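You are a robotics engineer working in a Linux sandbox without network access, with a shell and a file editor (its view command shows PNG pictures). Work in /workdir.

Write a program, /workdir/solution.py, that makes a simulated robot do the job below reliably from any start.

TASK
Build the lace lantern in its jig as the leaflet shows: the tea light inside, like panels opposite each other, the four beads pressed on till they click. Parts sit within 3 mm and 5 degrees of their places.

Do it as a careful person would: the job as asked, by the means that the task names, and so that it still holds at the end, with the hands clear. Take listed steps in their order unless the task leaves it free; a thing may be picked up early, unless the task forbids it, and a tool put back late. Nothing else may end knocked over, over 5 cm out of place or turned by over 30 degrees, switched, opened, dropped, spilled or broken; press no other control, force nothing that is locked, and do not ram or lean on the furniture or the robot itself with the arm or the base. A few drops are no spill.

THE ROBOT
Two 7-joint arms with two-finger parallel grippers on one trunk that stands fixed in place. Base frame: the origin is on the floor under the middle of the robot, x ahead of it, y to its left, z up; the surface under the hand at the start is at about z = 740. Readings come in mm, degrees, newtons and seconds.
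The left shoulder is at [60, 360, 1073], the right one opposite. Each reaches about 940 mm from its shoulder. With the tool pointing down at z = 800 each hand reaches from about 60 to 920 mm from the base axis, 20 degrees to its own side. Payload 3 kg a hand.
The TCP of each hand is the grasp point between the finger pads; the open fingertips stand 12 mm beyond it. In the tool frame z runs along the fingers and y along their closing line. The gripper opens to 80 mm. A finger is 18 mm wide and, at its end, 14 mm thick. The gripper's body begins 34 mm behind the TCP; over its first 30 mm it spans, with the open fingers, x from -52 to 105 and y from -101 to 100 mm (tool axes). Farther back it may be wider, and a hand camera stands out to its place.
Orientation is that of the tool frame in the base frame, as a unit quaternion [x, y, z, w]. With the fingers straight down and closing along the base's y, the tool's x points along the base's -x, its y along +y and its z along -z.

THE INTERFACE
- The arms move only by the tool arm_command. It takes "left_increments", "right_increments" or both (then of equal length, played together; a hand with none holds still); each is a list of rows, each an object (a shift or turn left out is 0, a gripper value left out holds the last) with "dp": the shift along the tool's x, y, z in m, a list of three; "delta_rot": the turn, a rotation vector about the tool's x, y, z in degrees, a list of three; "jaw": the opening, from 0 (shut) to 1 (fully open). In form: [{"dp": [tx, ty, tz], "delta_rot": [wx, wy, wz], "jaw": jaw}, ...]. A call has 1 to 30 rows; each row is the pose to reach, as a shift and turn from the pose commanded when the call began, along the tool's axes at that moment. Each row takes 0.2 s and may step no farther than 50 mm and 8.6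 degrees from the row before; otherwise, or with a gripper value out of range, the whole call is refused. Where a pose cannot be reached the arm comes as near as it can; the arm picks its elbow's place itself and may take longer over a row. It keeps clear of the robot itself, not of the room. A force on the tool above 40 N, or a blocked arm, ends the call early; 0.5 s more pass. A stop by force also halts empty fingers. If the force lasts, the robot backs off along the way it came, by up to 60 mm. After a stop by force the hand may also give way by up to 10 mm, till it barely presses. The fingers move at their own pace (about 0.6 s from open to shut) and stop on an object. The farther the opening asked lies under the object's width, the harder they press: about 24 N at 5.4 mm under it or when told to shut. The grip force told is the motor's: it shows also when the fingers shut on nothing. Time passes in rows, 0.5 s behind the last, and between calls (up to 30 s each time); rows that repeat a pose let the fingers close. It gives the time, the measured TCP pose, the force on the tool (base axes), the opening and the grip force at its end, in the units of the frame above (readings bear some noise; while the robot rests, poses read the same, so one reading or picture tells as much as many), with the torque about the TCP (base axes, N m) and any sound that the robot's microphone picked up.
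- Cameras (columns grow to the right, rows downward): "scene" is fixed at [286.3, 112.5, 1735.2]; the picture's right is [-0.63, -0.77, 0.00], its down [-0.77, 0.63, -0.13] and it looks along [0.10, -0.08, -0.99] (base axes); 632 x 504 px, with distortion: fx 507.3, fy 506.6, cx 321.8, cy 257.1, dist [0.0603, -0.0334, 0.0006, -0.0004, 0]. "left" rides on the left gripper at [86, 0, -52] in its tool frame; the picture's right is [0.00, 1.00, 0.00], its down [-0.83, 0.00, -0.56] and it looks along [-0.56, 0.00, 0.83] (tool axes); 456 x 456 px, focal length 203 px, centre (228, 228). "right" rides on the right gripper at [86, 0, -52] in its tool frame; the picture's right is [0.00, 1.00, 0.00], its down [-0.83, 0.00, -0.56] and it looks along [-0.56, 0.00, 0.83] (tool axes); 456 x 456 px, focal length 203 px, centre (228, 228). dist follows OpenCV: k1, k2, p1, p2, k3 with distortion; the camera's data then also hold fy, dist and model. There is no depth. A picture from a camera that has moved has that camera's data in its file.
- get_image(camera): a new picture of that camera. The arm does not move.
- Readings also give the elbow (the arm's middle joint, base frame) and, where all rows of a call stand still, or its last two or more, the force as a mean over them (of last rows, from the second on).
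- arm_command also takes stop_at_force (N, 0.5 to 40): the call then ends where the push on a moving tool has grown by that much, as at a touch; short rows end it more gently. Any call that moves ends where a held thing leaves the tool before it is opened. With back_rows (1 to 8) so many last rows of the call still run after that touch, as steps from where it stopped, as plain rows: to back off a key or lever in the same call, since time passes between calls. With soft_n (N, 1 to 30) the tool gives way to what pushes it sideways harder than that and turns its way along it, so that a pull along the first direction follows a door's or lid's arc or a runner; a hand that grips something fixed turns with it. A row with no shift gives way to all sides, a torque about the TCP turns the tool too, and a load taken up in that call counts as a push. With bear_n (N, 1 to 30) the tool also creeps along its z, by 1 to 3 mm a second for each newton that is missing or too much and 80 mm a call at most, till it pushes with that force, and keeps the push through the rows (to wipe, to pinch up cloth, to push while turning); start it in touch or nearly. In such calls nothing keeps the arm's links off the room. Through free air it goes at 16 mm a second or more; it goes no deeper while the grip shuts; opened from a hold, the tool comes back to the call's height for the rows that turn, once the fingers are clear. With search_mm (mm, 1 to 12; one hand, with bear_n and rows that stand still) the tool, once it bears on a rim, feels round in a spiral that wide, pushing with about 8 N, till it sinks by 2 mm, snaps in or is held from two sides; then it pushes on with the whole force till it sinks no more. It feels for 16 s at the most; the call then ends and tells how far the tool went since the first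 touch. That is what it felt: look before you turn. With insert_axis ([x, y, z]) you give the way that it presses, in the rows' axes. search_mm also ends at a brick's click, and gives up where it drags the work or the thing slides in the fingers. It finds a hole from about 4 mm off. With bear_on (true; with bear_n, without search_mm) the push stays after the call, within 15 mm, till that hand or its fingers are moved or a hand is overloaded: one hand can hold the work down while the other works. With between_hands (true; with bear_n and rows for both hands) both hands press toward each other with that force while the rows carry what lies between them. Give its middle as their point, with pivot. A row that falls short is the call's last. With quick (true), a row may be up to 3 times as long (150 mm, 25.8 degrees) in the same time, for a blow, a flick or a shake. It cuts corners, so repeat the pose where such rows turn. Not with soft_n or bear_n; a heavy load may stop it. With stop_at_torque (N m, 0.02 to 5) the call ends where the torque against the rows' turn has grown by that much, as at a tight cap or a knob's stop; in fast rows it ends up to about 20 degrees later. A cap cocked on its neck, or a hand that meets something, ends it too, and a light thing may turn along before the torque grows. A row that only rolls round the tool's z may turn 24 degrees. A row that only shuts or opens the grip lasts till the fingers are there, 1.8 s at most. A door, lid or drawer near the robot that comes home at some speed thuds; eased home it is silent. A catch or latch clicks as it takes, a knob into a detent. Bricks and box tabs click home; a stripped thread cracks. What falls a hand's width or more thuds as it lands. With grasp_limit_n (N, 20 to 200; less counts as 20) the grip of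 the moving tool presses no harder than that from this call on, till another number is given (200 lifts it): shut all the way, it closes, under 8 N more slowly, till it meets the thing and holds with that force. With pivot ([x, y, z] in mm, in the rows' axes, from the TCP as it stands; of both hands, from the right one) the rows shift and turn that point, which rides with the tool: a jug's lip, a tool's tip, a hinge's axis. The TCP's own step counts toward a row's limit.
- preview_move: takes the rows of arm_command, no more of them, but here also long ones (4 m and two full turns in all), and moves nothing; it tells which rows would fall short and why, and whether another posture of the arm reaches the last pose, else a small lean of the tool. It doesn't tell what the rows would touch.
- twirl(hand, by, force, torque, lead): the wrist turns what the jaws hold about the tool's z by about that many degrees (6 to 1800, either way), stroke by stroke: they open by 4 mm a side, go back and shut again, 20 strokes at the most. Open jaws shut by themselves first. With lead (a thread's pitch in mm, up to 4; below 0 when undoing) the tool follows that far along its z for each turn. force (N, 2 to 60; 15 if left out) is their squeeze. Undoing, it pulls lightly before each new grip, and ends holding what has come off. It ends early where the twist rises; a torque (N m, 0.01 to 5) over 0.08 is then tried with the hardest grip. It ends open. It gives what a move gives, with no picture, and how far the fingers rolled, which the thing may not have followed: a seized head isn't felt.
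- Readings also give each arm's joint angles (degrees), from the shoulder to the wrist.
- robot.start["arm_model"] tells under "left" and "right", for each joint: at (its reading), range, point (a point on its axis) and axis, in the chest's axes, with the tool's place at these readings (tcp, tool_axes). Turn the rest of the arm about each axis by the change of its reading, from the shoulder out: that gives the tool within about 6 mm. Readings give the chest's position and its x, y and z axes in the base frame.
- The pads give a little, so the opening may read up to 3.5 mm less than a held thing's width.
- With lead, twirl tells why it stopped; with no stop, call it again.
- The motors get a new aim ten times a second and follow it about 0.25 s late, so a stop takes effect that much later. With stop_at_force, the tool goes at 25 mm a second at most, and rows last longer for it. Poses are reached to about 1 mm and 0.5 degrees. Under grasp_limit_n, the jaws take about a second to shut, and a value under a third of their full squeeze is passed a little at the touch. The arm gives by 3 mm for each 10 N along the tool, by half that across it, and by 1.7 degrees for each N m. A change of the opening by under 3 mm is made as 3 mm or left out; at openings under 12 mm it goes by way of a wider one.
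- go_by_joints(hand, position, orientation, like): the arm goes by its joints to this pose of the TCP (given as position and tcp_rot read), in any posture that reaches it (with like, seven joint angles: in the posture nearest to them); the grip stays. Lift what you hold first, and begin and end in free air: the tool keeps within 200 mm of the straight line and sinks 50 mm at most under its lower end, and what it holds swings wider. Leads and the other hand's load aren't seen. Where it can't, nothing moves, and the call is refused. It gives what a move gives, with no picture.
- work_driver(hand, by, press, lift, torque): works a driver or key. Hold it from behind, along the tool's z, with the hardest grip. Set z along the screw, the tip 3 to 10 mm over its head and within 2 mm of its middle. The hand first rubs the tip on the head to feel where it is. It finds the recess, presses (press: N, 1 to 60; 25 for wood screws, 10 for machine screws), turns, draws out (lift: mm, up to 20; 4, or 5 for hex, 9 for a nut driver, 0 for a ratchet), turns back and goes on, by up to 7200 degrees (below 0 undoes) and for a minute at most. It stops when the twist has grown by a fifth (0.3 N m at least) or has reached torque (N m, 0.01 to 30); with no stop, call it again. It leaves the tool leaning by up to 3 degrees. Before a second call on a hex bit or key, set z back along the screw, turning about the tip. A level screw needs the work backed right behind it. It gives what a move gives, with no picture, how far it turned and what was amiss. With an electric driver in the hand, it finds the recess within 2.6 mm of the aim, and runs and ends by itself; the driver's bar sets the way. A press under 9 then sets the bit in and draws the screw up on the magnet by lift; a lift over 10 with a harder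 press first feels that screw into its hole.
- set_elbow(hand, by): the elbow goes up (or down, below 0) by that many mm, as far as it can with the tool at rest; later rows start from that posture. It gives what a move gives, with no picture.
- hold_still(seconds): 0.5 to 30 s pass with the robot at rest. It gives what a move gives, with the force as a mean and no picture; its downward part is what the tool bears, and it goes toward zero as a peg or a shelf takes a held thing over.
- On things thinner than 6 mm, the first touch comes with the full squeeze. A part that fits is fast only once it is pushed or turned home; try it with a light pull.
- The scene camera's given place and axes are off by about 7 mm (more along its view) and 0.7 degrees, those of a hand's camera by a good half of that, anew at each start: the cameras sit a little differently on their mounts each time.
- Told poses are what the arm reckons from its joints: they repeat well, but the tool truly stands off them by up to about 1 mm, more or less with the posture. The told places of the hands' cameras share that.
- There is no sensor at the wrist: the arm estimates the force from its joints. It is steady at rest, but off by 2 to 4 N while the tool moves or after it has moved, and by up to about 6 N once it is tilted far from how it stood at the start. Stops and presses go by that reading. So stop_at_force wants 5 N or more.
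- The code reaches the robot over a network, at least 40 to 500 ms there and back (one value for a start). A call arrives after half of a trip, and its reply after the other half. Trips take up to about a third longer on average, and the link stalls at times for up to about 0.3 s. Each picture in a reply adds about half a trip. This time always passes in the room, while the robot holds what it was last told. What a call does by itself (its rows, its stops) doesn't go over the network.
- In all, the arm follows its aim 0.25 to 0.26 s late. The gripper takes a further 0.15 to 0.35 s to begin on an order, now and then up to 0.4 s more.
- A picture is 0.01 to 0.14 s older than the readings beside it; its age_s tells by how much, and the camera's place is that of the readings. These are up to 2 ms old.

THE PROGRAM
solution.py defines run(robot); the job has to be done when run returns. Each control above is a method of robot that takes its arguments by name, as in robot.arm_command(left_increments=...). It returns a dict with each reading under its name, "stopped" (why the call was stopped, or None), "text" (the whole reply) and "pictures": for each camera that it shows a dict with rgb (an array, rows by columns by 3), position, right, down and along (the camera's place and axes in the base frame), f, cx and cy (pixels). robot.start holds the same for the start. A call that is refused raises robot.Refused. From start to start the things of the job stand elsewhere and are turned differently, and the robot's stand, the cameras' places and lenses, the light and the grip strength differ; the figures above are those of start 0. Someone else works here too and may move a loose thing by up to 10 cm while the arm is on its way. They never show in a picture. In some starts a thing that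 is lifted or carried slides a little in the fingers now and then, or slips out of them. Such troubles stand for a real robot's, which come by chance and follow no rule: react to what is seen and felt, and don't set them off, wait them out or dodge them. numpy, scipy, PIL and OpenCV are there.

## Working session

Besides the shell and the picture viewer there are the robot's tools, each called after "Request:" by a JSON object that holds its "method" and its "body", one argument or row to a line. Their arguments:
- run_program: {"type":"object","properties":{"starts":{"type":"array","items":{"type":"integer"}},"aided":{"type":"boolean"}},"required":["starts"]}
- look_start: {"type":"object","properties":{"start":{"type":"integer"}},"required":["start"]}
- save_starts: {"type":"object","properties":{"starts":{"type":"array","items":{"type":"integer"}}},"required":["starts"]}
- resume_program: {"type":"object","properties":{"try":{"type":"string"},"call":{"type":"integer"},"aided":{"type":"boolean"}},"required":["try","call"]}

Start 0 reads:
time_s: 0.0
left_position: [512.8, 290.1, 1050.9]
left_tcp_rot: [-0.001, 1.0, 0.0, 0.0]
left_contact_force: [0.0, 0.0, 0.0]
left_wrist_torque: [0.0, 0.0, 0.0]
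left_gripper_width: 79.9
left_grasp_force: 0.1
left_joint angles: [3.7, -14.0, 4.9, 137.2, 1.4, 56.7, 7.7]
left_elbow: [63.0, 353.1, 1399.0]
right_position: [583.5, -184.8, 1020.9]
right_tcp_rot: [-0.001, 1.0, 0.0, 0.0]
right_contact_force: [0.0, 0.0, 0.0]
right_wrist_torque: [0.0, 0.0, 0.0]
right_gripper_width: 79.9
right_grasp_force: 0.0
right_joint angles: [13.4, 3.8, 5.2, 121.6, -0.4, 54.7, 18.8]
right_elbow: [157.9, -329.2, 1382.8]
chest position: [0.3, 0.1, 1073.0]
chest axes: [[1.0, 0.0004, 0.0], [-0.0004, 1.0, 0.0], [0.0, 0.0, 1.0]]
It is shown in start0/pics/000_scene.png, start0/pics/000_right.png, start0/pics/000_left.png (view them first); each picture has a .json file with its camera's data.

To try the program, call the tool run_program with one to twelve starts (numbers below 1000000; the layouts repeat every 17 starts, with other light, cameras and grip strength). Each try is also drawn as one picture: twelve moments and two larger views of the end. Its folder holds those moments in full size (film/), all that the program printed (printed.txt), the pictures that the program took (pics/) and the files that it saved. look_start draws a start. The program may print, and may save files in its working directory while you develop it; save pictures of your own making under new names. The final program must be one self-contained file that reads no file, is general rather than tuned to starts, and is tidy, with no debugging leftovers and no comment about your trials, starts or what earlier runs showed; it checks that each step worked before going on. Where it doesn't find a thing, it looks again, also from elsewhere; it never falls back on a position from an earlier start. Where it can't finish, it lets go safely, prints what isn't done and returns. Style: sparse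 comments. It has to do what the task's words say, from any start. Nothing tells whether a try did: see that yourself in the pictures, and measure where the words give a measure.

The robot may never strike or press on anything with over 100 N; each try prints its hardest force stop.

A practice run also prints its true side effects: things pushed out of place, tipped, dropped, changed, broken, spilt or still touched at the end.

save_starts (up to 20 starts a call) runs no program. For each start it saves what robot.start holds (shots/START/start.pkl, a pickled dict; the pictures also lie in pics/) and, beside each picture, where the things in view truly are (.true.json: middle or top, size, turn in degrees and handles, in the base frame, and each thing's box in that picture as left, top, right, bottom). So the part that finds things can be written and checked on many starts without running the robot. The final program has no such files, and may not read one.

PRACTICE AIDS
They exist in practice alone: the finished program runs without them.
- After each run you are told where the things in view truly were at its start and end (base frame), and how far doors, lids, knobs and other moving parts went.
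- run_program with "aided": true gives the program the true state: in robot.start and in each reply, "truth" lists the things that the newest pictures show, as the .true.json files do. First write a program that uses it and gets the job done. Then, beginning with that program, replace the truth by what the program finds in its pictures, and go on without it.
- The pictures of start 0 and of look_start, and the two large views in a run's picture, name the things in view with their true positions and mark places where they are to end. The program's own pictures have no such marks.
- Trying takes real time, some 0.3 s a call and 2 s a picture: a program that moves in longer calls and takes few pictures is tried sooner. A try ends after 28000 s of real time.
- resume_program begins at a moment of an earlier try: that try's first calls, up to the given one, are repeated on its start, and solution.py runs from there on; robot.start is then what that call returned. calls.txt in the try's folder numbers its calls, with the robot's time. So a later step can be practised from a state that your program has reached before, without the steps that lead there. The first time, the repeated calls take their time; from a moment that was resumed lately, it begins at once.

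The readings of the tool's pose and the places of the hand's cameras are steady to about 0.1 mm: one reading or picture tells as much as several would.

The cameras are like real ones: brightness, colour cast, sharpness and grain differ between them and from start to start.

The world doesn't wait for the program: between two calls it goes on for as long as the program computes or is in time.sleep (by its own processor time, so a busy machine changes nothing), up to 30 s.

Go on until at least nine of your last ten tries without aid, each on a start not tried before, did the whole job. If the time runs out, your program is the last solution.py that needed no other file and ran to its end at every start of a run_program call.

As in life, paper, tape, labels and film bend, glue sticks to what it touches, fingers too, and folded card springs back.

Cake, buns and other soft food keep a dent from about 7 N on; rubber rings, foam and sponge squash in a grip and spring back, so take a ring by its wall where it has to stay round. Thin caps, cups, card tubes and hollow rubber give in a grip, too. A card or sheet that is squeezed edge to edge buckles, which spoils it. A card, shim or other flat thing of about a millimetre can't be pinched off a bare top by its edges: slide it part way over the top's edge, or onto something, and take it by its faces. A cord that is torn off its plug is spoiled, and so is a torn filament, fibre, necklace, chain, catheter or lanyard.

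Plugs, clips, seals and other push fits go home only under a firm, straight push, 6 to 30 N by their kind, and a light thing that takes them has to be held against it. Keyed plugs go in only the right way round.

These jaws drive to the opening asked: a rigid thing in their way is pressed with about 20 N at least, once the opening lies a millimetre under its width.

```bash
cd /workdir && ls -laR . | head -50 && cat start0/pics/*.json
```

```text
.:
total 16
drwxr-xr-x  4 agent agent 4096 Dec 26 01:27 .
drwxr-xr-x 22 root  root  4096 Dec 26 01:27 ..
drwxr-xr-x  2 agent agent 4096 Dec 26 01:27 pics
drwxr-xr-x  3 agent agent 4096 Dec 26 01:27 start0

./pics:
total 8
drwxr-xr-x 2 agent agent 4096 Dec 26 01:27 .
drwxr-xr-x 4 agent agent 4096 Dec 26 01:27 ..

./start0:
total 12
drwxr-xr-x 3 agent agent 4096 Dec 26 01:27 .
drwxr-xr-x 4 agent agent 4096 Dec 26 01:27 ..
drwxr-xr-x 2 agent agent 4096 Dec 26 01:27 pics

./start0/pics:
total 1004
drwxr-xr-x 2 agent agent   4096 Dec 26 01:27 .
drwxr-xr-x 3 agent agent   4096 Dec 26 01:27 ..
-rw-r--r-- 1 agent agent    191 Jan  1  1970 000_left.json
-rw-r--r-- 1 agent agent 305714 Jan  1  1970 000_left.png
-rw-r--r-- 1 agent agent    195 Jan  1  1970 000_right.json
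-rw-r--r-- 1 agent agent 260367 Jan  1  1970 000_right.png
-rw-r--r-- 1 agent agent    275 Jan  1  1970 000_scene.json
-rw-r--r-- 1 agent agent 438243 Jan  1  1970 000_scene.png
{"position": [424.7, 291.3, 1102.1], "right": [0.0009, 1.0, 0.0], "down": [0.8268, -0.0008, 0.5625], "along": [0.5625, -0.0005, -0.8268], "f": 203.4, "cx": 228.0, "cy": 228.0, "age_s": 0.098}{"position": [496.8, -185.0, 1073.6], "right": [0.001, 1.0, -0.0002], "down": [0.8273, -0.0007, 0.5617], "along": [0.5617, -0.0008, -0.8273], "f": 203.4, "cx": 228.0, "cy": 228.0, "age_s": 0.105}{"position": [286.3, 112.5, 1735.2], "right": [-0.6331, -0.7741, 0.0], "down": [-0.7672, 0.6275, -0.1327], "along": [0.1028, -0.084, -0.9912], "f": 507.3, "cx": 321.8, "cy": 257.1, "fy": 506.6, "dist": [0.0603, -0.0334, 0.0006, -0.0004, 0], "model": "radial", "age_s": 0.116}
```

View /workdir/start0/pics/000_scene.png

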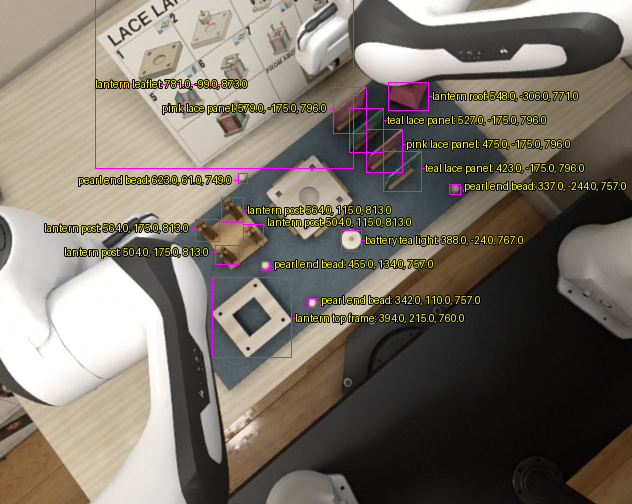

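View /workdir/start0/pics/000_right.png

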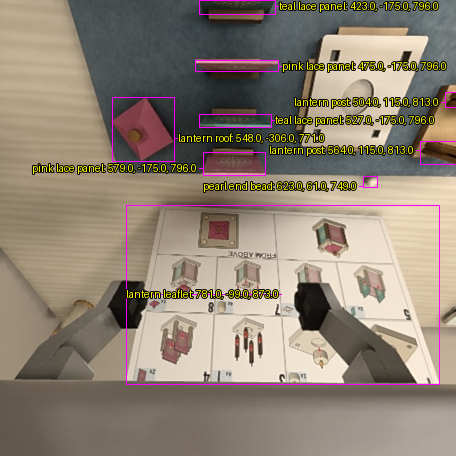

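View /workdir/start0/pics/000_left.png

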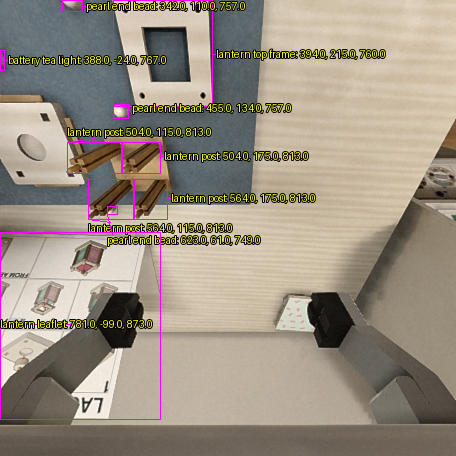

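Request:
{"method": "save_starts", "body": {
  "starts": [0,1,2,3,4,5,6,7,8,9,10,11,12,13,14,15,16]
}}

```text
shots/0: start.pkl, pics/000_scene.true.json, pics/000_right.true.json, pics/000_left.true.json
shots/1: start.pkl, pics/000_scene.true.json, pics/000_right.true.json, pics/000_left.true.json
shots/2: start.pkl, pics/000_scene.true.json, pics/000_right.true.json, pics/000_left.true.json
shots/3: start.pkl, pics/000_scene.true.json, pics/000_right.true.json, pics/000_left.true.json
shots/4: start.pkl, pics/000_scene.true.json, pics/000_right.true.json, pics/000_left.true.json
shots/5: start.pkl, pics/000_scene.true.json, pics/000_right.true.json, pics/000_left.true.json
shots/6: start.pkl, pics/000_scene.true.json, pics/000_right.true.json, pics/000_left.true.json
shots/7: start.pkl, pics/000_scene.true.json, pics/000_right.true.json, pics/000_left.true.json
shots/8: start.pkl, pics/000_scene.true.json, pics/000_right.true.json, pics/000_left.true.json
shots/9: start.pkl, pics/000_scene.true.json, pics/000_right.true.json, pics/000_left.true.json
shots/10: start.pkl, pics/000_scene.true.json, pics/000_right.true.json, pics/000_left.true.json
shots/11: start.pkl, pics/000_scene.true.json, pics/000_right.true.json, pics/000_left.true.json
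shots/12: start.pkl, pics/000_scene.true.json, pics/000_right.true.json, pics/000_left.true.json
shots/13: start.pkl, pics/000_scene.true.json, pics/000_right.true.json, pics/000_left.true.json
shots/14: start.pkl, pics/000_scene.true.json, pics/000_right.true.json, pics/000_left.true.json
shots/15: start.pkl, pics/000_scene.true.json, pics/000_right.true.json, pics/000_left.true.json
shots/16: start.pkl, pics/000_scene.true.json, pics/000_right.true.json, pics/000_left.true.json
```

```bash
cd /workdir && nproc && free -g && python3 -c "import cv2, scipy, numpy, sys; print(cv2.__version__, scipy.__version__, numpy.__version__, sys.version)"; pip list 2>/dev/null | head -50
```

```text
2
               total        used        free      shared  buff/cache   available
Mem:               3           0           3           0           0           3
Swap:              0           0           0
4.12.0 1.16.1 2.3.5 3.13.15 (main, Aug  5 2026, 12:25:43) [GCC 15.3.0]
```

```bash
cd /workdir && ls -R shots/0 && cat shots/0/pics/000_scene.true.json && python3 -c "
import pickle
d=pickle.load(open('shots/0/start.pkl','rb'))
for k,v in d.items():
    if k!='pictures': print(k, ':', v)
    else:
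        for c,p in v.items(): print(c, {a:(b if a!='rgb' else b.shape) for a,b in p.items()})
"
```

```text
shots/0:
pics
start.pkl

shots/0/pics:
000_left.json
000_left.png
000_left.true.json
000_right.json
000_right.png
000_right.true.json
000_scene.json
000_scene.png
000_scene.true.json
{"time_s": 0.0, "things": [{"name": "lantern post", "centre": [564.0, 115.0, 813.0], "size": [16.0, 16.0, 127.0], "yaw": -90.0, "tilt": 0, "foot_top_z": [750.0, 877.0], "box": [221, 197, 243, 222]}, {"name": "lantern post", "centre": [564.0, 175.0, 813.0], "size": [16.0, 16.0, 127.0], "yaw": -90.0, "tilt": 0, "foot_top_z": [750.0, 877.0], "box": [195, 219, 219, 241]}, {"name": "lantern post", "centre": [504.0, 115.0, 813.0], "size": [16.0, 16.0, 127.0], "yaw": -90.0, "tilt": 0, "foot_top_z": [750.0, 877.0], "box": [243, 224, 263, 245]}, {"name": "lantern post", "centre": [504.0, 175.0, 813.0], "size": [16.0, 16.0, 127.0], "yaw": -90.0, "tilt": 0, "foot_top_z": [750.0, 877.0], "box": [215, 245, 239, 264]}, {"name": "pink lace panel", "centre": [579.0, -175.0, 796.0], "size": [75.0, 2.0, 96.0], "yaw": -90.0, "tilt": 0, "foot_top_z": [748.0, 844.0], "box": [333, 87, 366, 133]}, {"name": "pink lace panel", "centre": [475.0, -175.0, 796.0], "size": [75.0, 2.0, 96.0], "yaw": -90.0, "tilt": 0, "foot_top_z": [748.0, 844.0], "box": [366, 129, 402, 172]}, {"name": "teal lace panel", "centre": [527.0, -175.0, 796.0], "size": [75.0, 2.0, 96.0], "yaw": -90.0, "tilt": 0, "foot_top_z": [748.0, 844.0], "box": [349, 108, 383, 152]}, {"name": "teal lace panel", "centre": [423.0, -175.0, 796.0], "size": [75.0, 2.0, 96.0], "yaw": -90.0, "tilt": 0, "foot_top_z": [748.0, 844.0], "box": [383, 151, 421, 191]}, {"name": "battery tea light", "centre": [388.0, -24.0, 767.0], "size": [38.0, 38.0, 38.0], "yaw": 102.0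, "tilt": 0, "foot_top_z": [748.0, 786.0], "box": [341, 230, 361, 251]}, {"name": "lantern top frame", "centre": [394.0, 215.0, 760.0], "size": [108.0, 108.0, 8.0], "yaw": -90.0, "tilt": 0, "foot_top_z": [756.0, 764.0], "box": [212, 277, 291, 357]}, {"name": "lantern roof", "centre": [548.0, -306.0, 771.0], "size": [62.0, 62.0, 47.0], "yaw": 118.0, "tilt": 0, "foot_top_z": [748.0, 795.0], "box": [388, 82, 428, 110]}, {"name": "pearl end bead", "centre": [623.0, 61.0, 749.0], "size": [16.0, 16.0, 19.0], "yaw": 47.0, "tilt": 0, "foot_top_z": [740.0, 759.0], "box": [238, 173, 247, 183]}, {"name": "pearl end bead", "centre": [455.0, 134.0, 757.0], "size": [16.0, 16.0, 19.0], "yaw": -22.0, "tilt": 0, "foot_top_z": [748.0, 767.0], "box": [261, 261, 270, 270]}, {"name": "pearl end bead", "centre": [342.0, 110.0, 757.0], "size": [16.0, 16.0, 19.0], "yaw": -60.0, "tilt": 0, "foot_top_z": [748.0, 767.0], "box": [308, 298, 317, 307]}, {"name": "pearl end bead", "centre": [337.0, -244.0, 757.0], "size": [16.0, 16.0, 19.0], "yaw": 175.0, "tilt": 0, "foot_top_z": [748.0, 767.0], "box": [449, 184, 460, 194]}, {"name": "lantern leaflet", "centre": [781.0, -99.0, 873.0], "size": [420.0, 193.0, 265.0], "yaw": -93.0, "tilt": 0, "foot_top_z": [740.0, 1005.0], "box": [95, -3, 353, 168]}]}stopped : None
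text : time_s: 0.0
left_position: [512.8, 290.1, 1050.9]
left_tcp_rot: [-0.001, 1.0, 0.0, 0.0]
left_contact_force: [0.0, 0.0, 0.0]
left_wrist_torque: [0.0, 0.0, 0.0]
left_gripper_width: 79.9
left_grasp_force: 0.1
left_joint angles: [3.7, -14.0, 4.9, 137.2, 1.4, 56.7, 7.7]
left_elbow: [63.0, 353.1, 1399.0]
right_position: [583.5, -184.8, 1020.9]
right_tcp_rot: [-0.001, 1.0, 0.0, 0.0]
right_contact_force: [0.0, 0.0, 0.0]
right_wrist_torque: [0.0, 0.0, 0.0]
right_gripper_width: 79.9
right_grasp_force: 0.0
right_joint angles: [13.4, 3.8, 5.2, 121.6, -0.4, 54.7, 18.8]
right_elbow: [157.9, -329.2, 1382.8]
chest position: [0.3, 0.1, 1073.0]
chest axes: [[1.0, 0.0004, 0.0], [-0.0004, 1.0, 0.0], [0.0, 0.0, 1.0]]
time_s : 0.0
left_position : [512.8, 290.1, 1050.9]
left_tcp_rot : [-0.001, 1.0, 0.0, 0.0]
left_contact_force : [0.0, 0.0, 0.0]
left_wrist_torque : [0.0, 0.0, 0.0]
left_gripper_width : 79.9
left_grasp_force : 0.1
left_joint angles : [3.7, -14.0, 4.9, 137.2, 1.4, 56.7, 7.7]
left_elbow : [63.0, 353.1, 1399.0]
right_position : [583.5, -184.8, 1020.9]
right_tcp_rot : [-0.001, 1.0, 0.0, 0.0]
right_contact_force : [0.0, 0.0, 0.0]
right_wrist_torque : [0.0, 0.0, 0.0]
right_gripper_width : 79.9
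right_grasp_force : 0.0
right_joint angles : [13.4, 3.8, 5.2, 121.6, -0.4, 54.7, 18.8]
right_elbow : [157.9, -329.2, 1382.8]
chest position : [0.3, 0.1, 1073.0]
chest axes : [[1.0, 0.0004, 0.0], [-0.0004, 1.0, 0.0], [0.0, 0.0, 1.0]]
scene {'position': array([ 286.3,  112.5, 1735.2]), 'right': array([-0.6331, -0.7741,  0.    ]), 'down': array([-0.7672,  0.6275, -0.1327]), 'along': array([ 0.1028, -0.084 , -0.9912]), 'f': 507.3, 'cx': 321.8, 'cy': 257.1, 'fy': 506.6, 'dist': array([ 0.0603, -0.0334,  0.0006, -0.0004,  0.    ]), 'model': 'radial', 'age_s': 0.116, 'rgb': (504, 632, 3)}
right {'position': array([ 496.8, -185. , 1073.6]), 'right': array([ 1.e-03,  1.e+00, -2.e-04]), 'down': array([ 8.273e-01, -7.000e-04,  5.617e-01]), 'along': array([ 5.617e-01, -8.000e-04, -8.273e-01]), 'f': 203.4, 'cx': 228.0, 'cy': 228.0, 'age_s': 0.105, 'rgb': (456, 456, 3)}
left {'position': array([ 424.7,  291.3, 1102.1]), 'right': array([9.e-04, 1.e+00, 0.e+00]), 'down': array([ 8.268e-01, -8.000e-04,  5.625e-01]), 'along': array([ 5.625e-01, -5.000e-04, -8.268e-01]), 'f': 203.4, 'cx': 228.0, 'cy': 228.0, 'age_s': 0.098, 'rgb': (456, 456, 3)}
arm_model : {'left': {'at': [3.68, -14.02, 4.94, 137.23, 1.44, 56.74, 7.71], 'range': [[-164.0, 164.0], [-99.0, 99.0], [-164.0, 164.0], [6.0, 174.0], [-164.0, 164.0], [-33.0, 179.0], [-209.0, 119.0]], 'point': [[60.0, 360.0, 0.0], [60.0, 360.0, 0.0], [-16.4, 364.9, 306.6], [62.7, 352.7, 326.5], [425.5, 301.7, 185.0], [425.5, 301.7, 185.0], [512.7, 289.9, 78.0]], 'axis': [[0.0, 0.0, -1.0], [0.0641, 0.9979, 0.0], [0.2418, -0.0155, -0.9702], [0.1472, 0.9889, 0.0209], [-0.8288, 0.1118, 0.5482], [0.1336, 0.991, -0.0001], [-0.0002, 0.0001, 1.0]], 'slides': [False, False, False, False, False, False, False], 'tcp': [512.8, 289.9, -22.0], 'tool_axes': [[-1.0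, -0.0005, -0.0002], [-0.0005, 1.0, -0.0001], [0.0002, -0.0001, -1.0]]}, 'right': {'at': [13.36, 3.78, 5.21, 121.57, -0.42, 54.71, 18.77], 'range': [[-164.0, 164.0], [-99.0, 99.0], [-164.0, 164.0], [6.0, 174.0], [-164.0, 164.0], [-33.0, 179.0], [-209.0, 119.0]], 'point': [[60.0, -360.0, 0.0], [60.0, -360.0, 0.0], [80.3, -355.2, 315.3], [158.3, -329.0, 309.9], [500.2, -213.2, 155.1], [500.2, -213.2, 155.1], [583.5, -184.9, 48.0]], 'axis': [[0.0, 0.0, 1.0], [-0.231, 0.973, 0.0], [0.0642, 0.0152, 0.9978], [-0.3182, 0.948, 0.006], [0.7723, 0.2629, -0.5784], [-0.3222, 0.9467, 0.0], [-0.0007, -0.0002, -1.0]], 'slides': [False, False, False, False, False, False, False], 'tcp': [583.4, -184.9, -52.0], 'tool_axes': [[-1.0, -0.0005, 0.0007], [-0.0005, 1.0, -0.0002], [-0.0007, -0.0002, -1.0]]}}
```

```bash
cd /workdir && mkdir -p v && cat > mont.py <<'E'
import sys, cv2, numpy as np
def montage(files, out, cols=3, scale=1.0, crop=None):
    ims=[]
    for f in files:
        im=cv2.imread(f) if isinstance(f,str) else f
        if crop: im=im[crop[1]:crop[3],crop[0]:crop[2]]
        if scale!=1: im=cv2.resize(im,None,fx=scale,fy=scale,interpolation=cv2.INTER_CUBIC)
        ims.append(im)
    h=max(i.shape[0] for i in ims); w=max(i.shape[1] for i in ims)
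    rows=(len(ims)+cols-1)//cols
    M=np.zeros((rows*h,cols*w,3),np.uint8)
    for k,i in enumerate(ims):
        M[(k//cols)*h:(k//cols)*h+i.shape[0],(k%cols)*w:(k%cols)*w+i.shape[1]]=i
    cv2.imwrite(out,M)
E
python3 -c "
from mont import *
montage([f'shots/{i}/pics/000_scene.png' for i in range(0,6)],'v/a.png',3)
montage([f'shots/{i}/pics/000_scene.png' for i in range(6,12)],'v/b.png',3)
montage([f'shots/{i}/pics/000_scene.png' for i in range(12,17)],'v/c.png',3)
"
python3 -c "
import json,pickle
for s in range(17):
    t=json.load(open(f'shots/{s}/pics/000_scene.true.json'))['things']
    d=pickle.load(open(f'shots/{s}/start.pkl','rb'))
    print('---',s,d['left_position'],d['right_position'],d['chest position'],d['pictures']['scene']['position'])
    print('; '.join(f\"{x['name'].replace('lantern ','').replace(' lace panel','').replace('pearl end ','').replace('battery ','')} {[int(c) for c in x['centre']]} {int(x['yaw'])}\" for x in t))
"
```

```text
--- 0 [512.8, 290.1, 1050.9] [583.5, -184.8, 1020.9] [0.3, 0.1, 1073.0] [ 286.3  112.5 1735.2]
post [564, 115, 813] -90; post [564, 175, 813] -90; post [504, 115, 813] -90; post [504, 175, 813] -90; pink [579, -175, 796] -90; pink [475, -175, 796] -90; teal [527, -175, 796] -90; teal [423, -175, 796] -90; tea light [388, -24, 767] 102; top frame [394, 215, 760] -90; roof [548, -306, 771] 118; bead [623, 61, 749] 47; bead [455, 134, 757] -22; bead [342, 110, 757] -60; bead [337, -244, 757] 175; leaflet [781, -99, 873] -93
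--- 1 [469.1, 239.1, 1012.3] [490.0, -184.7, 991.6] [-0.0, -0.0, 1073.0] [  81.6  654.1 1133.4]
post [564, 115, 813] -90; post [564, 175, 813] -90; post [504, 115, 813] -90; post [504, 175, 813] -90; pink [579, -175, 796] -90; pink [475, -175, 796] -90; teal [527, -175, 796] -90; teal [423, -175, 796] -90; tea light [373, 25, 767] 12; top frame [394, 215, 760] -90; roof [463, -325, 771] -158; bead [607, 37, 757] 30; bead [534, -239, 757] 50; bead [305, -259, 749] -133; bead [367, -78, 757] 111; base [504, -15, 757] -90
--- 2 [618.1, 297.5, 1088.2] [497.1, -148.1, 1003.5] [0.0, 0.1, 1073.2] [ 198.4  136.9 1674.1]
post [664, 165, 813] -90; post [664, 225, 813] -90; post [604, 165, 813] -90; post [604, 225, 813] -90; pink [679, -125, 796] -90; pink [575, -125, 796] -90; teal [627, -125, 796] -90; teal [523, -125, 796] -90; tea light [475, 132, 767] 69; top frame [494, 265, 760] -90; roof [475, -251, 771] -33; bead [689, 11, 757] 169; bead [439, -179, 757] 117; bead [520, -44, 757] 76; bead [422, -70, 757] -9; base [604, 35, 757] -90
--- 3 [487.4, 343.4, 994.9] [480.0, -71.9, 1035.9] [0.2, 0.1, 1072.9] [ 273.9  122.6 1738. ]
post [614, 165, 813] -90; post [614, 225, 813] -90; post [554, 165, 813] -90; post [554, 225, 813] -90; pink [629, -125, 796] -90; pink [525, -125, 796] -90; teal [577, -125, 796] -90; teal [473, -125, 796] -90; tea light [504, 133, 767] -172; top frame [444, 265, 760] -90; roof [547, -261, 771] -19; bead [368, -171, 757] 5; bead [444, -37, 757] 99; bead [355, -28, 749] 117; bead [397, -288, 757] 147; base [554, 35, 757] -90
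--- 4 [551.2, 403.9, 1014.3] [568.5, -174.2, 1079.2] [-0.1, -0.0, 1073.0] [  76.2  109.5 1710. ]
post [564, 165, 813] -90; post [564, 225, 813] -90; post [504, 165, 813] -90; post [504, 225, 813] -90; pink [579, -125, 796] -90; pink [475, -125, 796] -90; teal [527, -125, 796] -90; teal [423, -125, 796] -90; tea light [409, 159, 767] 53; top frame [394, 265, 760] -90; roof [548, -258, 771] 179; bead [595, -31, 757] 68; bead [339, -138, 757] 75; bead [430, -60, 757] -12; bead [500, -93, 757] -66; base [504, 35, 757] -90
--- 5 [546.3, 268.1, 1009.6] [635.6, -276.7, 1001.3] [0.3, -0.1, 1072.9] [  68.7   -5.8 2078.9]
post [514, 65, 813] -90; post [514, 125, 813] -90; post [454, 65, 813] -90; post [454, 125, 813] -90; pink [529, -225, 796] -90; pink [425, -225, 796] -90; teal [477, -225, 796] -90; teal [373, -225, 796] -90; tea light [357, -45, 767] 95; top frame [344, 165, 760] -90; roof [415, -379, 771] 125; bead [519, -302, 757] -176; bead [553, 81, 757] 87; bead [443, -150, 757] 104; bead [328, -273, 757] -130; leaflet [727, -47, 873] -84
--- 6 [583.5, 337.7, 1090.1] [667.7, -128.1, 1016.2] [-0.2, 0.1, 1072.8] [ 267.8   61.8 1744.5]
post [614, 165, 813] -90; post [614, 225, 813] -90; post [554, 165, 813] -90; post [554, 225, 813] -90; pink [629, -125, 796] -90; pink [525, -125, 796] -90; teal [577, -125, 796] -90; teal [473, -125, 796] -90; tea light [437, 146, 767] 132; top frame [444, 265, 760] -90; roof [480, -261, 771] 14; bead [635, -225, 757] 4; bead [719, 92, 748] 59; bead [355, 2, 749] -99; bead [542, -54, 757] 178; leaflet [830, 61, 873] -99
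--- 7 [436.7, 302.2, 997.7] [550.3, -207.6, 1035.1] [0.0, 0.1, 1073.0] [ 117.2   48.1 1705.2]
post [514, 115, 813] -90; post [514, 175, 813] -90; post [454, 115, 813] -90; post [454, 175, 813] -90; pink [529, -175, 796] -90; pink [425, -175, 796] -90; teal [477, -175, 796] -90; teal [373, -175, 796] -90; tea light [358, 91, 767] -41; top frame [344, 215, 760] -90; roof [482, -297, 771] -85; bead [265, -71, 757] -86; bead [279, 10, 757] -95; bead [290, 67, 757] -32; bead [552, -257, 757] 21; leaflet [721, -20, 873] -81
--- 8 [455.0, 287.6, 997.5] [527.2, -111.4, 1048.4] [0.1, 0.1, 1072.9] [ 111.6   86.7 1689.4]
post [514, 165, 813] -90; post [514, 225, 813] -90; post [454, 165, 813] -90; post [454, 225, 813] -90; pink [529, -125, 796] -90; pink [425, -125, 796] -90; teal [477, -125, 796] -90; teal [373, -125, 796] -90; tea light [373, 143, 767] 22; top frame [344, 265, 760] -90; roof [467, -266, 771] -103; bead [303, -260, 757] -154; bead [309, 91, 757] -148; bead [448, -125, 757] -164; bead [379, -59, 757] 133; leaflet [740, 20, 873] -81
--- 9 [482.4, 213.5, 1060.5] [466.5, -215.3, 1024.1] [-0.1, 0.2, 1072.9] [ 222.1  -34.8 1763.1]
post [514, 115, 813] -90; post [514, 175, 813] -90; post [454, 115, 813] -90; post [454, 175, 813] -90; pink [529, -175, 796] -90; pink [425, -175, 796] -90; teal [477, -175, 796] -90; teal [373, -175, 796] -90; tea light [347, -21, 767] 158; top frame [344, 215, 760] -90; roof [356, -327, 771] -4; bead [275, -255, 757] 133; bead [336, -188, 757] 90; bead [282, 59, 757] 165; bead [557, -129, 757] -96; base [454, -15, 757] -90
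--- 10 [560.8, 226.1, 1061.8] [619.0, -186.6, 1002.9] [0.0, -0.1, 1072.9] [ 120.4  -76.8 1756.9]
post [514, 115, 813] -90; post [514, 175, 813] -90; post [454, 115, 813] -90; post [454, 175, 813] -90; pink [529, -175, 796] -90; pink [425, -175, 796] -90; teal [477, -175, 796] -90; teal [373, -175, 796] -90; tea light [346, 48, 767] 132; top frame [344, 215, 760] -90; roof [372, -345, 771] 55; bead [562, 156, 757] -93; bead [580, -190, 748] 99; bead [523, -288, 757] 70; bead [366, -236, 757] 6; leaflet [730, -108, 873] -99
--- 11 [510.1, 301.0, 1013.5] [575.7, -158.8, 1024.2] [-0.1, 0.4, 1072.9] [-111.6  795.5 1532.2]
post [614, 115, 813] -90; post [614, 175, 813] -90; post [554, 115, 813] -90; post [554, 175, 813] -90; pink [629, -175, 796] -90; pink [525, -175, 796] -90; teal [577, -175, 796] -90; teal [473, -175, 796] -90; tea light [424, 21, 767] 54; top frame [444, 215, 760] -90; roof [530, -334, 771] -71; bead [517, 136, 757] 162; bead [366, 84, 757] 169; bead [389, -179, 757] -153; bead [661, -233, 757] 122; base [554, -15, 757] -90
--- 12 [496.0, 368.8, 1079.9] [530.3, -109.5, 1087.2] [0.0, -0.1, 1073.0] [ 164.3   85.9 1677.5]
post [564, 215, 813] -90; post [564, 275, 813] -90; post [504, 215, 813] -90; post [504, 275, 813] -90; pink [579, -75, 796] -90; pink [475, -75, 796] -90; teal [527, -75, 796] -90; teal [423, -75, 796] -90; tea light [399, 151, 767] 136; top frame [394, 315, 760] -90; roof [454, -188, 771] -105; bead [586, -167, 757] -93; bead [418, -7, 757] 17; bead [305, 195, 749] 154; bead [331, 109, 757] -40; base [504, 85, 757] -90
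--- 13 [499.1, 286.2, 1087.9] [663.4, -185.6, 1065.2] [-0.1, -0.1, 1073.0] [ 467.1  124.4 1783.6]
post [714, 115, 813] -90; post [714, 175, 813] -90; post [654, 115, 813] -90; post [654, 175, 813] -90; pink [729, -175, 796] -90; pink [625, -175, 796] -90; teal [677, -175, 796] -90; teal [573, -175, 796] -90; tea light [524, 55, 767] -90; top frame [544, 215, 760] -90; roof [709, -306, 771] -96; bead [471, -133, 757] 46; bead [756, -33, 757] -24; bead [744, -86, 757] 43; bead [650, -199, 757] 44; base [654, -15, 757] -90
--- 14 [525.3, 316.7, 992.1] [600.9, -240.7, 1036.5] [0.0, 0.1, 1072.9] [ 295.8   63.6 1752.1]
post [564, 115, 813] -90; post [564, 175, 813] -90; post [504, 115, 813] -90; post [504, 175, 813] -90; pink [579, -175, 796] -90; pink [475, -175, 796] -90; teal [527, -175, 796] -90; teal [423, -175, 796] -90; tea light [413, 99, 767] -37; top frame [394, 215, 760] -90; roof [517, -347, 771] -76; bead [305, 196, 749] 17; bead [594, -95, 757] 75; bead [347, 132, 757] 64; bead [382, -135, 757] 143; leaflet [791, -3, 873] -95
--- 15 [484.4, 433.1, 1061.5] [523.4, -93.2, 1076.5] [0.1, -0.0, 1073.1] [ 294.8  113.9 1741.4]
post [564, 215, 813] -90; post [564, 275, 813] -90; post [504, 215, 813] -90; post [504, 275, 813] -90; pink [579, -75, 796] -90; pink [475, -75, 796] -90; teal [527, -75, 796] -90; teal [423, -75, 796] -90; tea light [372, 97, 767] 110; top frame [394, 315, 760] -90; roof [405, -233, 771] -159; bead [498, -37, 757] 87; bead [666, -40, 748] 88; bead [587, 84, 757] -30; bead [668, 41, 748] -92; base [504, 85, 757] -90
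--- 16 [566.1, 401.6, 1002.1] [536.1, -208.4, 1086.9] [0.1, 0.0, 1072.8] [  88.4  679.6 1363.4]
post [564, 165, 813] -90; post [564, 225, 813] -90; post [504, 165, 813] -90; post [504, 225, 813] -90; pink [579, -125, 796] -90; pink [475, -125, 796] -90; teal [527, -125, 796] -90; teal [423, -125, 796] -90; tea light [374, 105, 767] -90; top frame [394, 265, 760] -90; roof [415, -305, 771] -24; bead [501, -75, 757] 113; bead [577, -192, 757] 40; bead [322, 28, 757] 75; bead [332, -48, 757] -179; leaflet [770, 9, 873] -81
```

View /workdir/v/a.png

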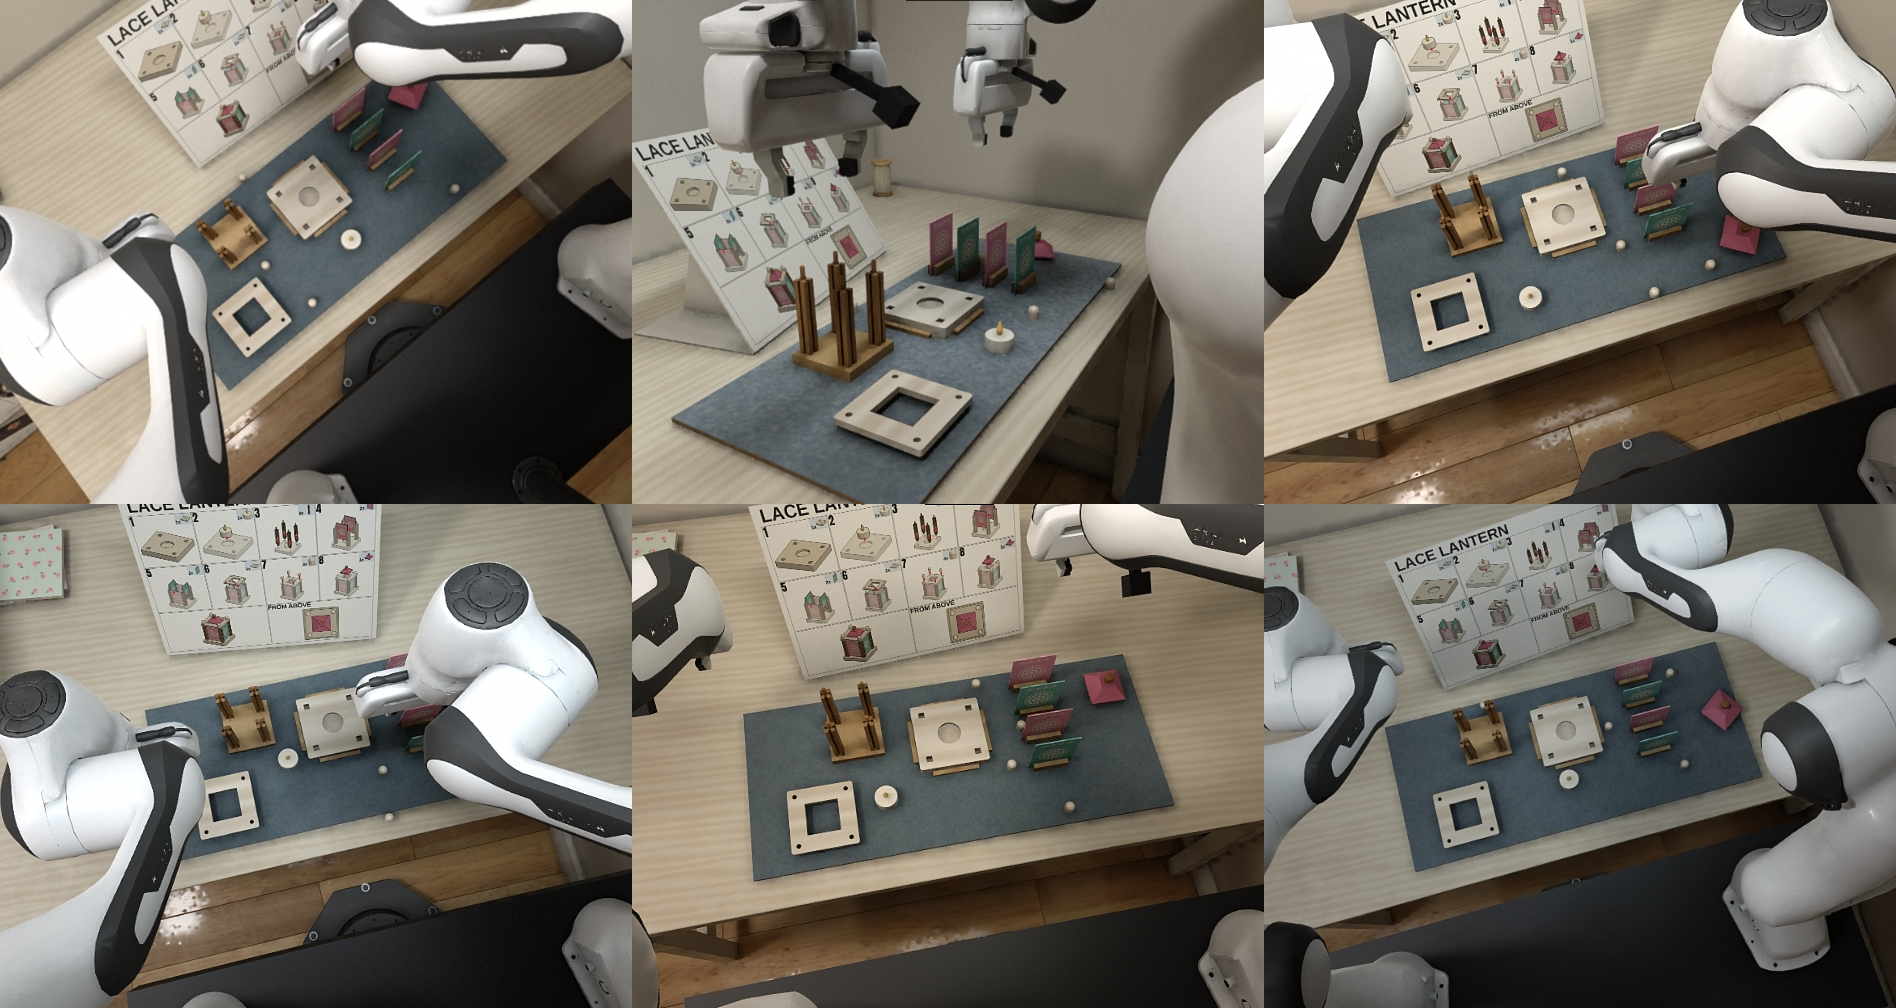

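View /workdir/v/b.png

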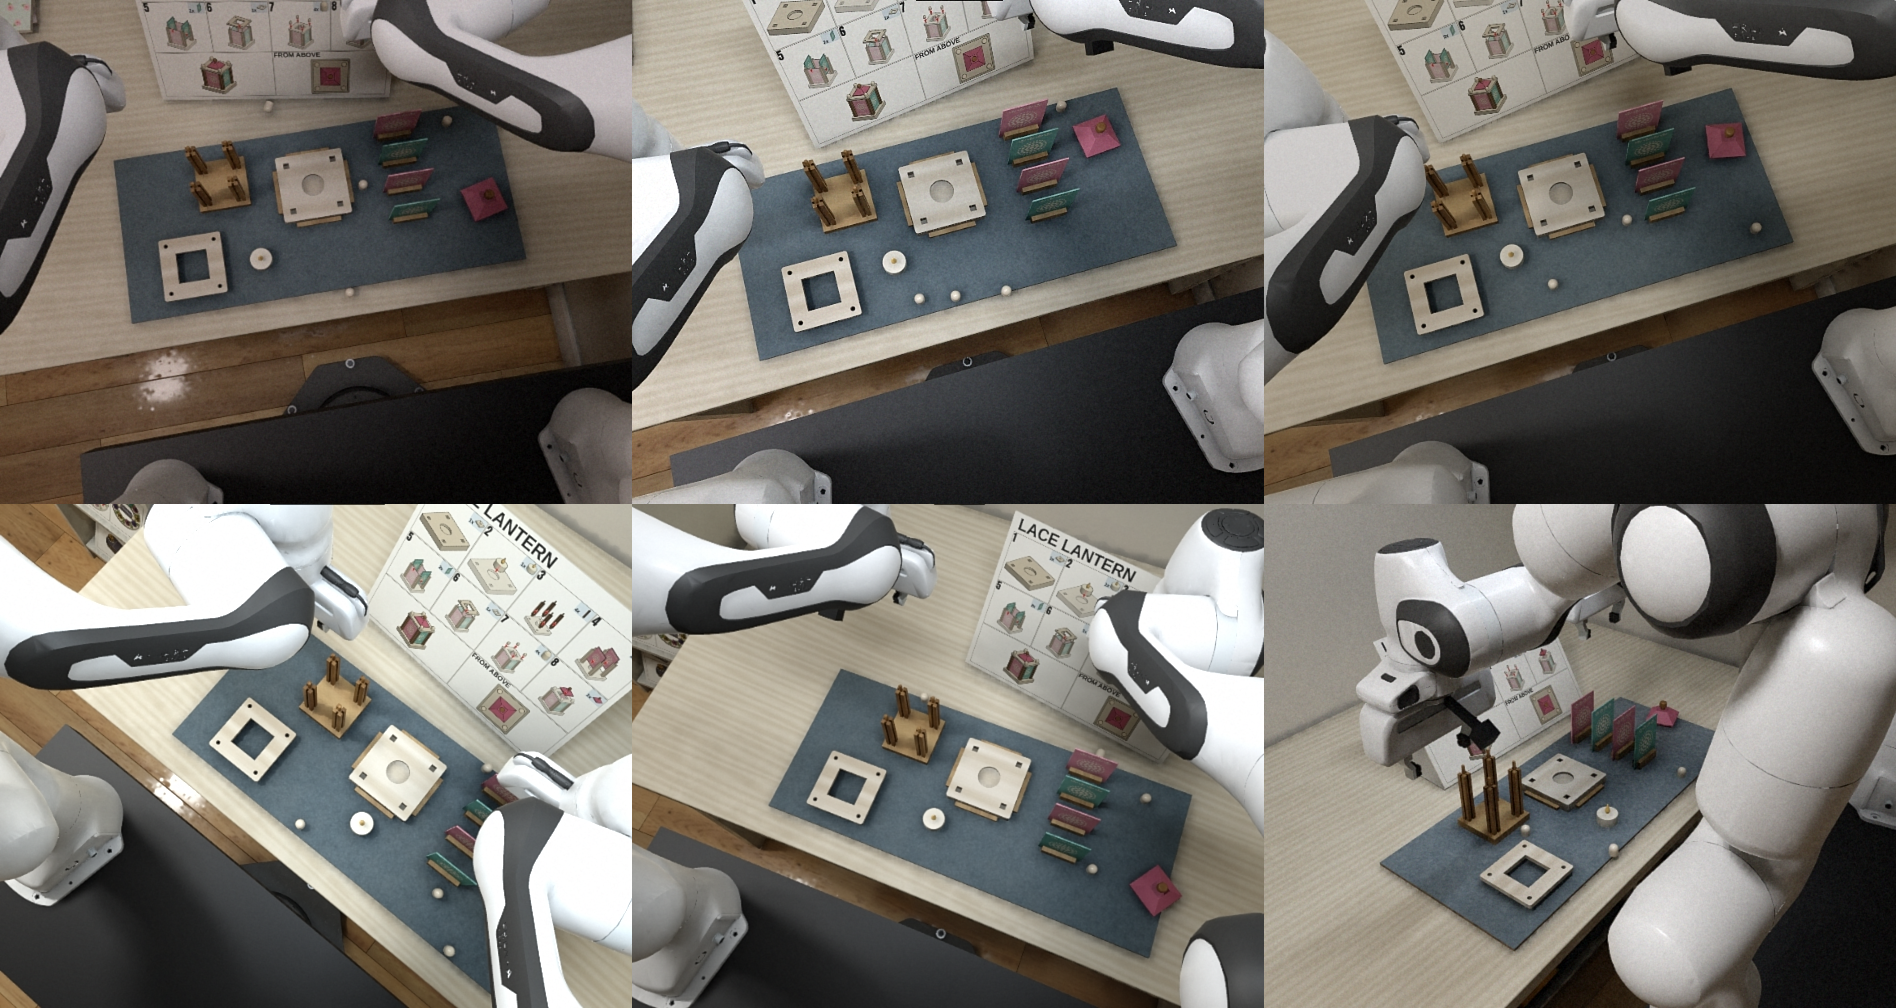

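View /workdir/v/c.png

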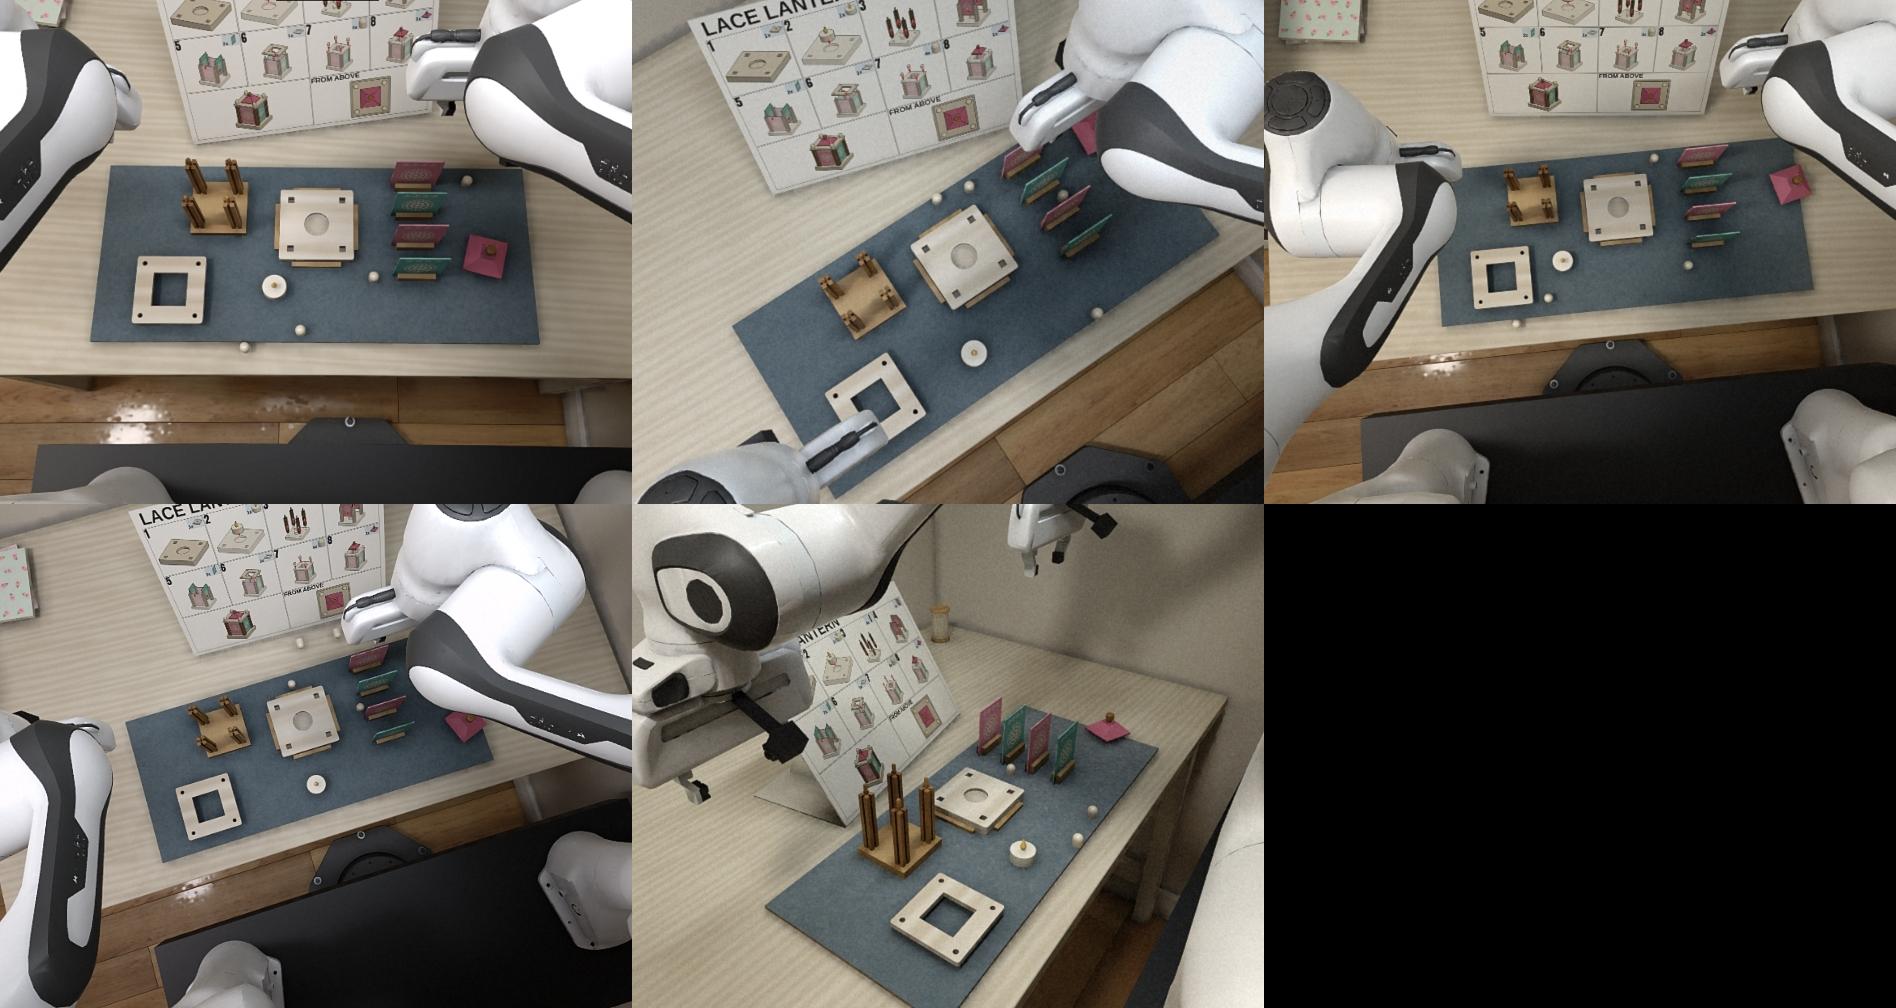

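```bash
cd /workdir && cat > lib0.py <<'E'
import numpy as np, cv2, pickle
from scipy.spatial.transform import Rotation as Rot

DOWN = np.diag([-1.0, 1.0, -1.0])

def ori(yaw=0.0, pitch=0.0, roll=0.0):
    """Tool down, turned by yaw about the vertical; pitch > 0 swings the fingers away from the camera's side."""
    return (Rot.from_euler('z', yaw, degrees=True).as_matrix() @ Rot.from_euler('y', -pitch, degrees=True).as_matrix()
            @ Rot.from_euler('x', roll, degrees=True).as_matrix() @ DOWN)

class Bot:
    def __init__(s, robot):
        s.r = robot; s.last = robot.start; s.log = []
    def pose(s, h):
        return np.array(s.last[h + '_position'], float), Rot.from_quat(s.last[h + '_tcp_rot']).as_matrix()
    def cmd(s, h, rows, **kw):
        s.last = s.r.arm_command(**{h + '_increments': rows}, **kw)
        return s.last
    def move(s, h, p=None, R=None, jaw=None, step=40.0, turn=8.0, hold=0, **kw):
        while True:
            p0, R0 = s.pose(h)
            pt = p0 if p is None else np.array(p, float)
            Rt = R0 if R is None else R
            d = R0.T @ (pt - p0); w = Rot.from_matrix(R0.T @ Rt).as_rotvec(degrees=True)
            n = max(1, int(np.ceil(max(np.linalg.norm(d) / step, np.linalg.norm(w) / turn))))
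            m = min(n, 30 - hold)
            rows = [dict(dp=list(d * k / n / 1000), delta_rot=list(w * k / n)) for k in range(1, m + 1)]
            rows += [dict(rows[-1]) for _ in range(hold)]
            if jaw is not None:
                for r in rows: r['jaw'] = float(np.clip(jaw / 80, 0, 1))
            out = s.cmd(h, rows, **kw)
            if m == n or out['stopped']: return out
    def snap(s, cam, tag=''):
        o = s.r.get_image(camera=cam)
        pic = o['pictures'][cam]
        s.log.append((tag, cam, pic, {k: v for k, v in s.last.items() if k not in ('pictures', 'arm_model')}))
        return pic
    def save(s):
        pickle.dump(s.log, open('log.pkl', 'wb'))
    def show(s, h, tag=''):
        l = s.last
        print(tag, 't', l['time_s'], l[h + '_position'], l[h + '_tcp_rot'], 'F', l[h + '_contact_force'], 'T', l[h + '_wrist_torque'], 'w', l[h + '_gripper_width'], 'g', l[h + '_grasp_force'], l['stopped'], l.get('sound'))
E
cat lib0.py > solution.py && cat >> solution.py <<'E'

def run(robot):
    b = Bot(robot)
    h = 'right'
    o = b.move(h, [600, -99, 1020], ori(0, 20)); print(o['text']); print(list(o.keys()), list(o['pictures'].keys()))
    b.snap(h)
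    for (x, z) in ((745, 985), (690, 905), (640, 860)):
        for y in (50, -50, -150, -250):
            b.move(h, [x - 0.05 * (-99 - y), y, z + 0], ori(0, 35)); b.show(h)
            b.snap(h)
        b.move(h, [x - 60, -250, z + 10], ori(0, 35))
        if x == 690: break
    o = robot.get_image(camera='scene'); print(o['text'], list(o.keys()))
    b.save()
E
```

```text
(no output)
```

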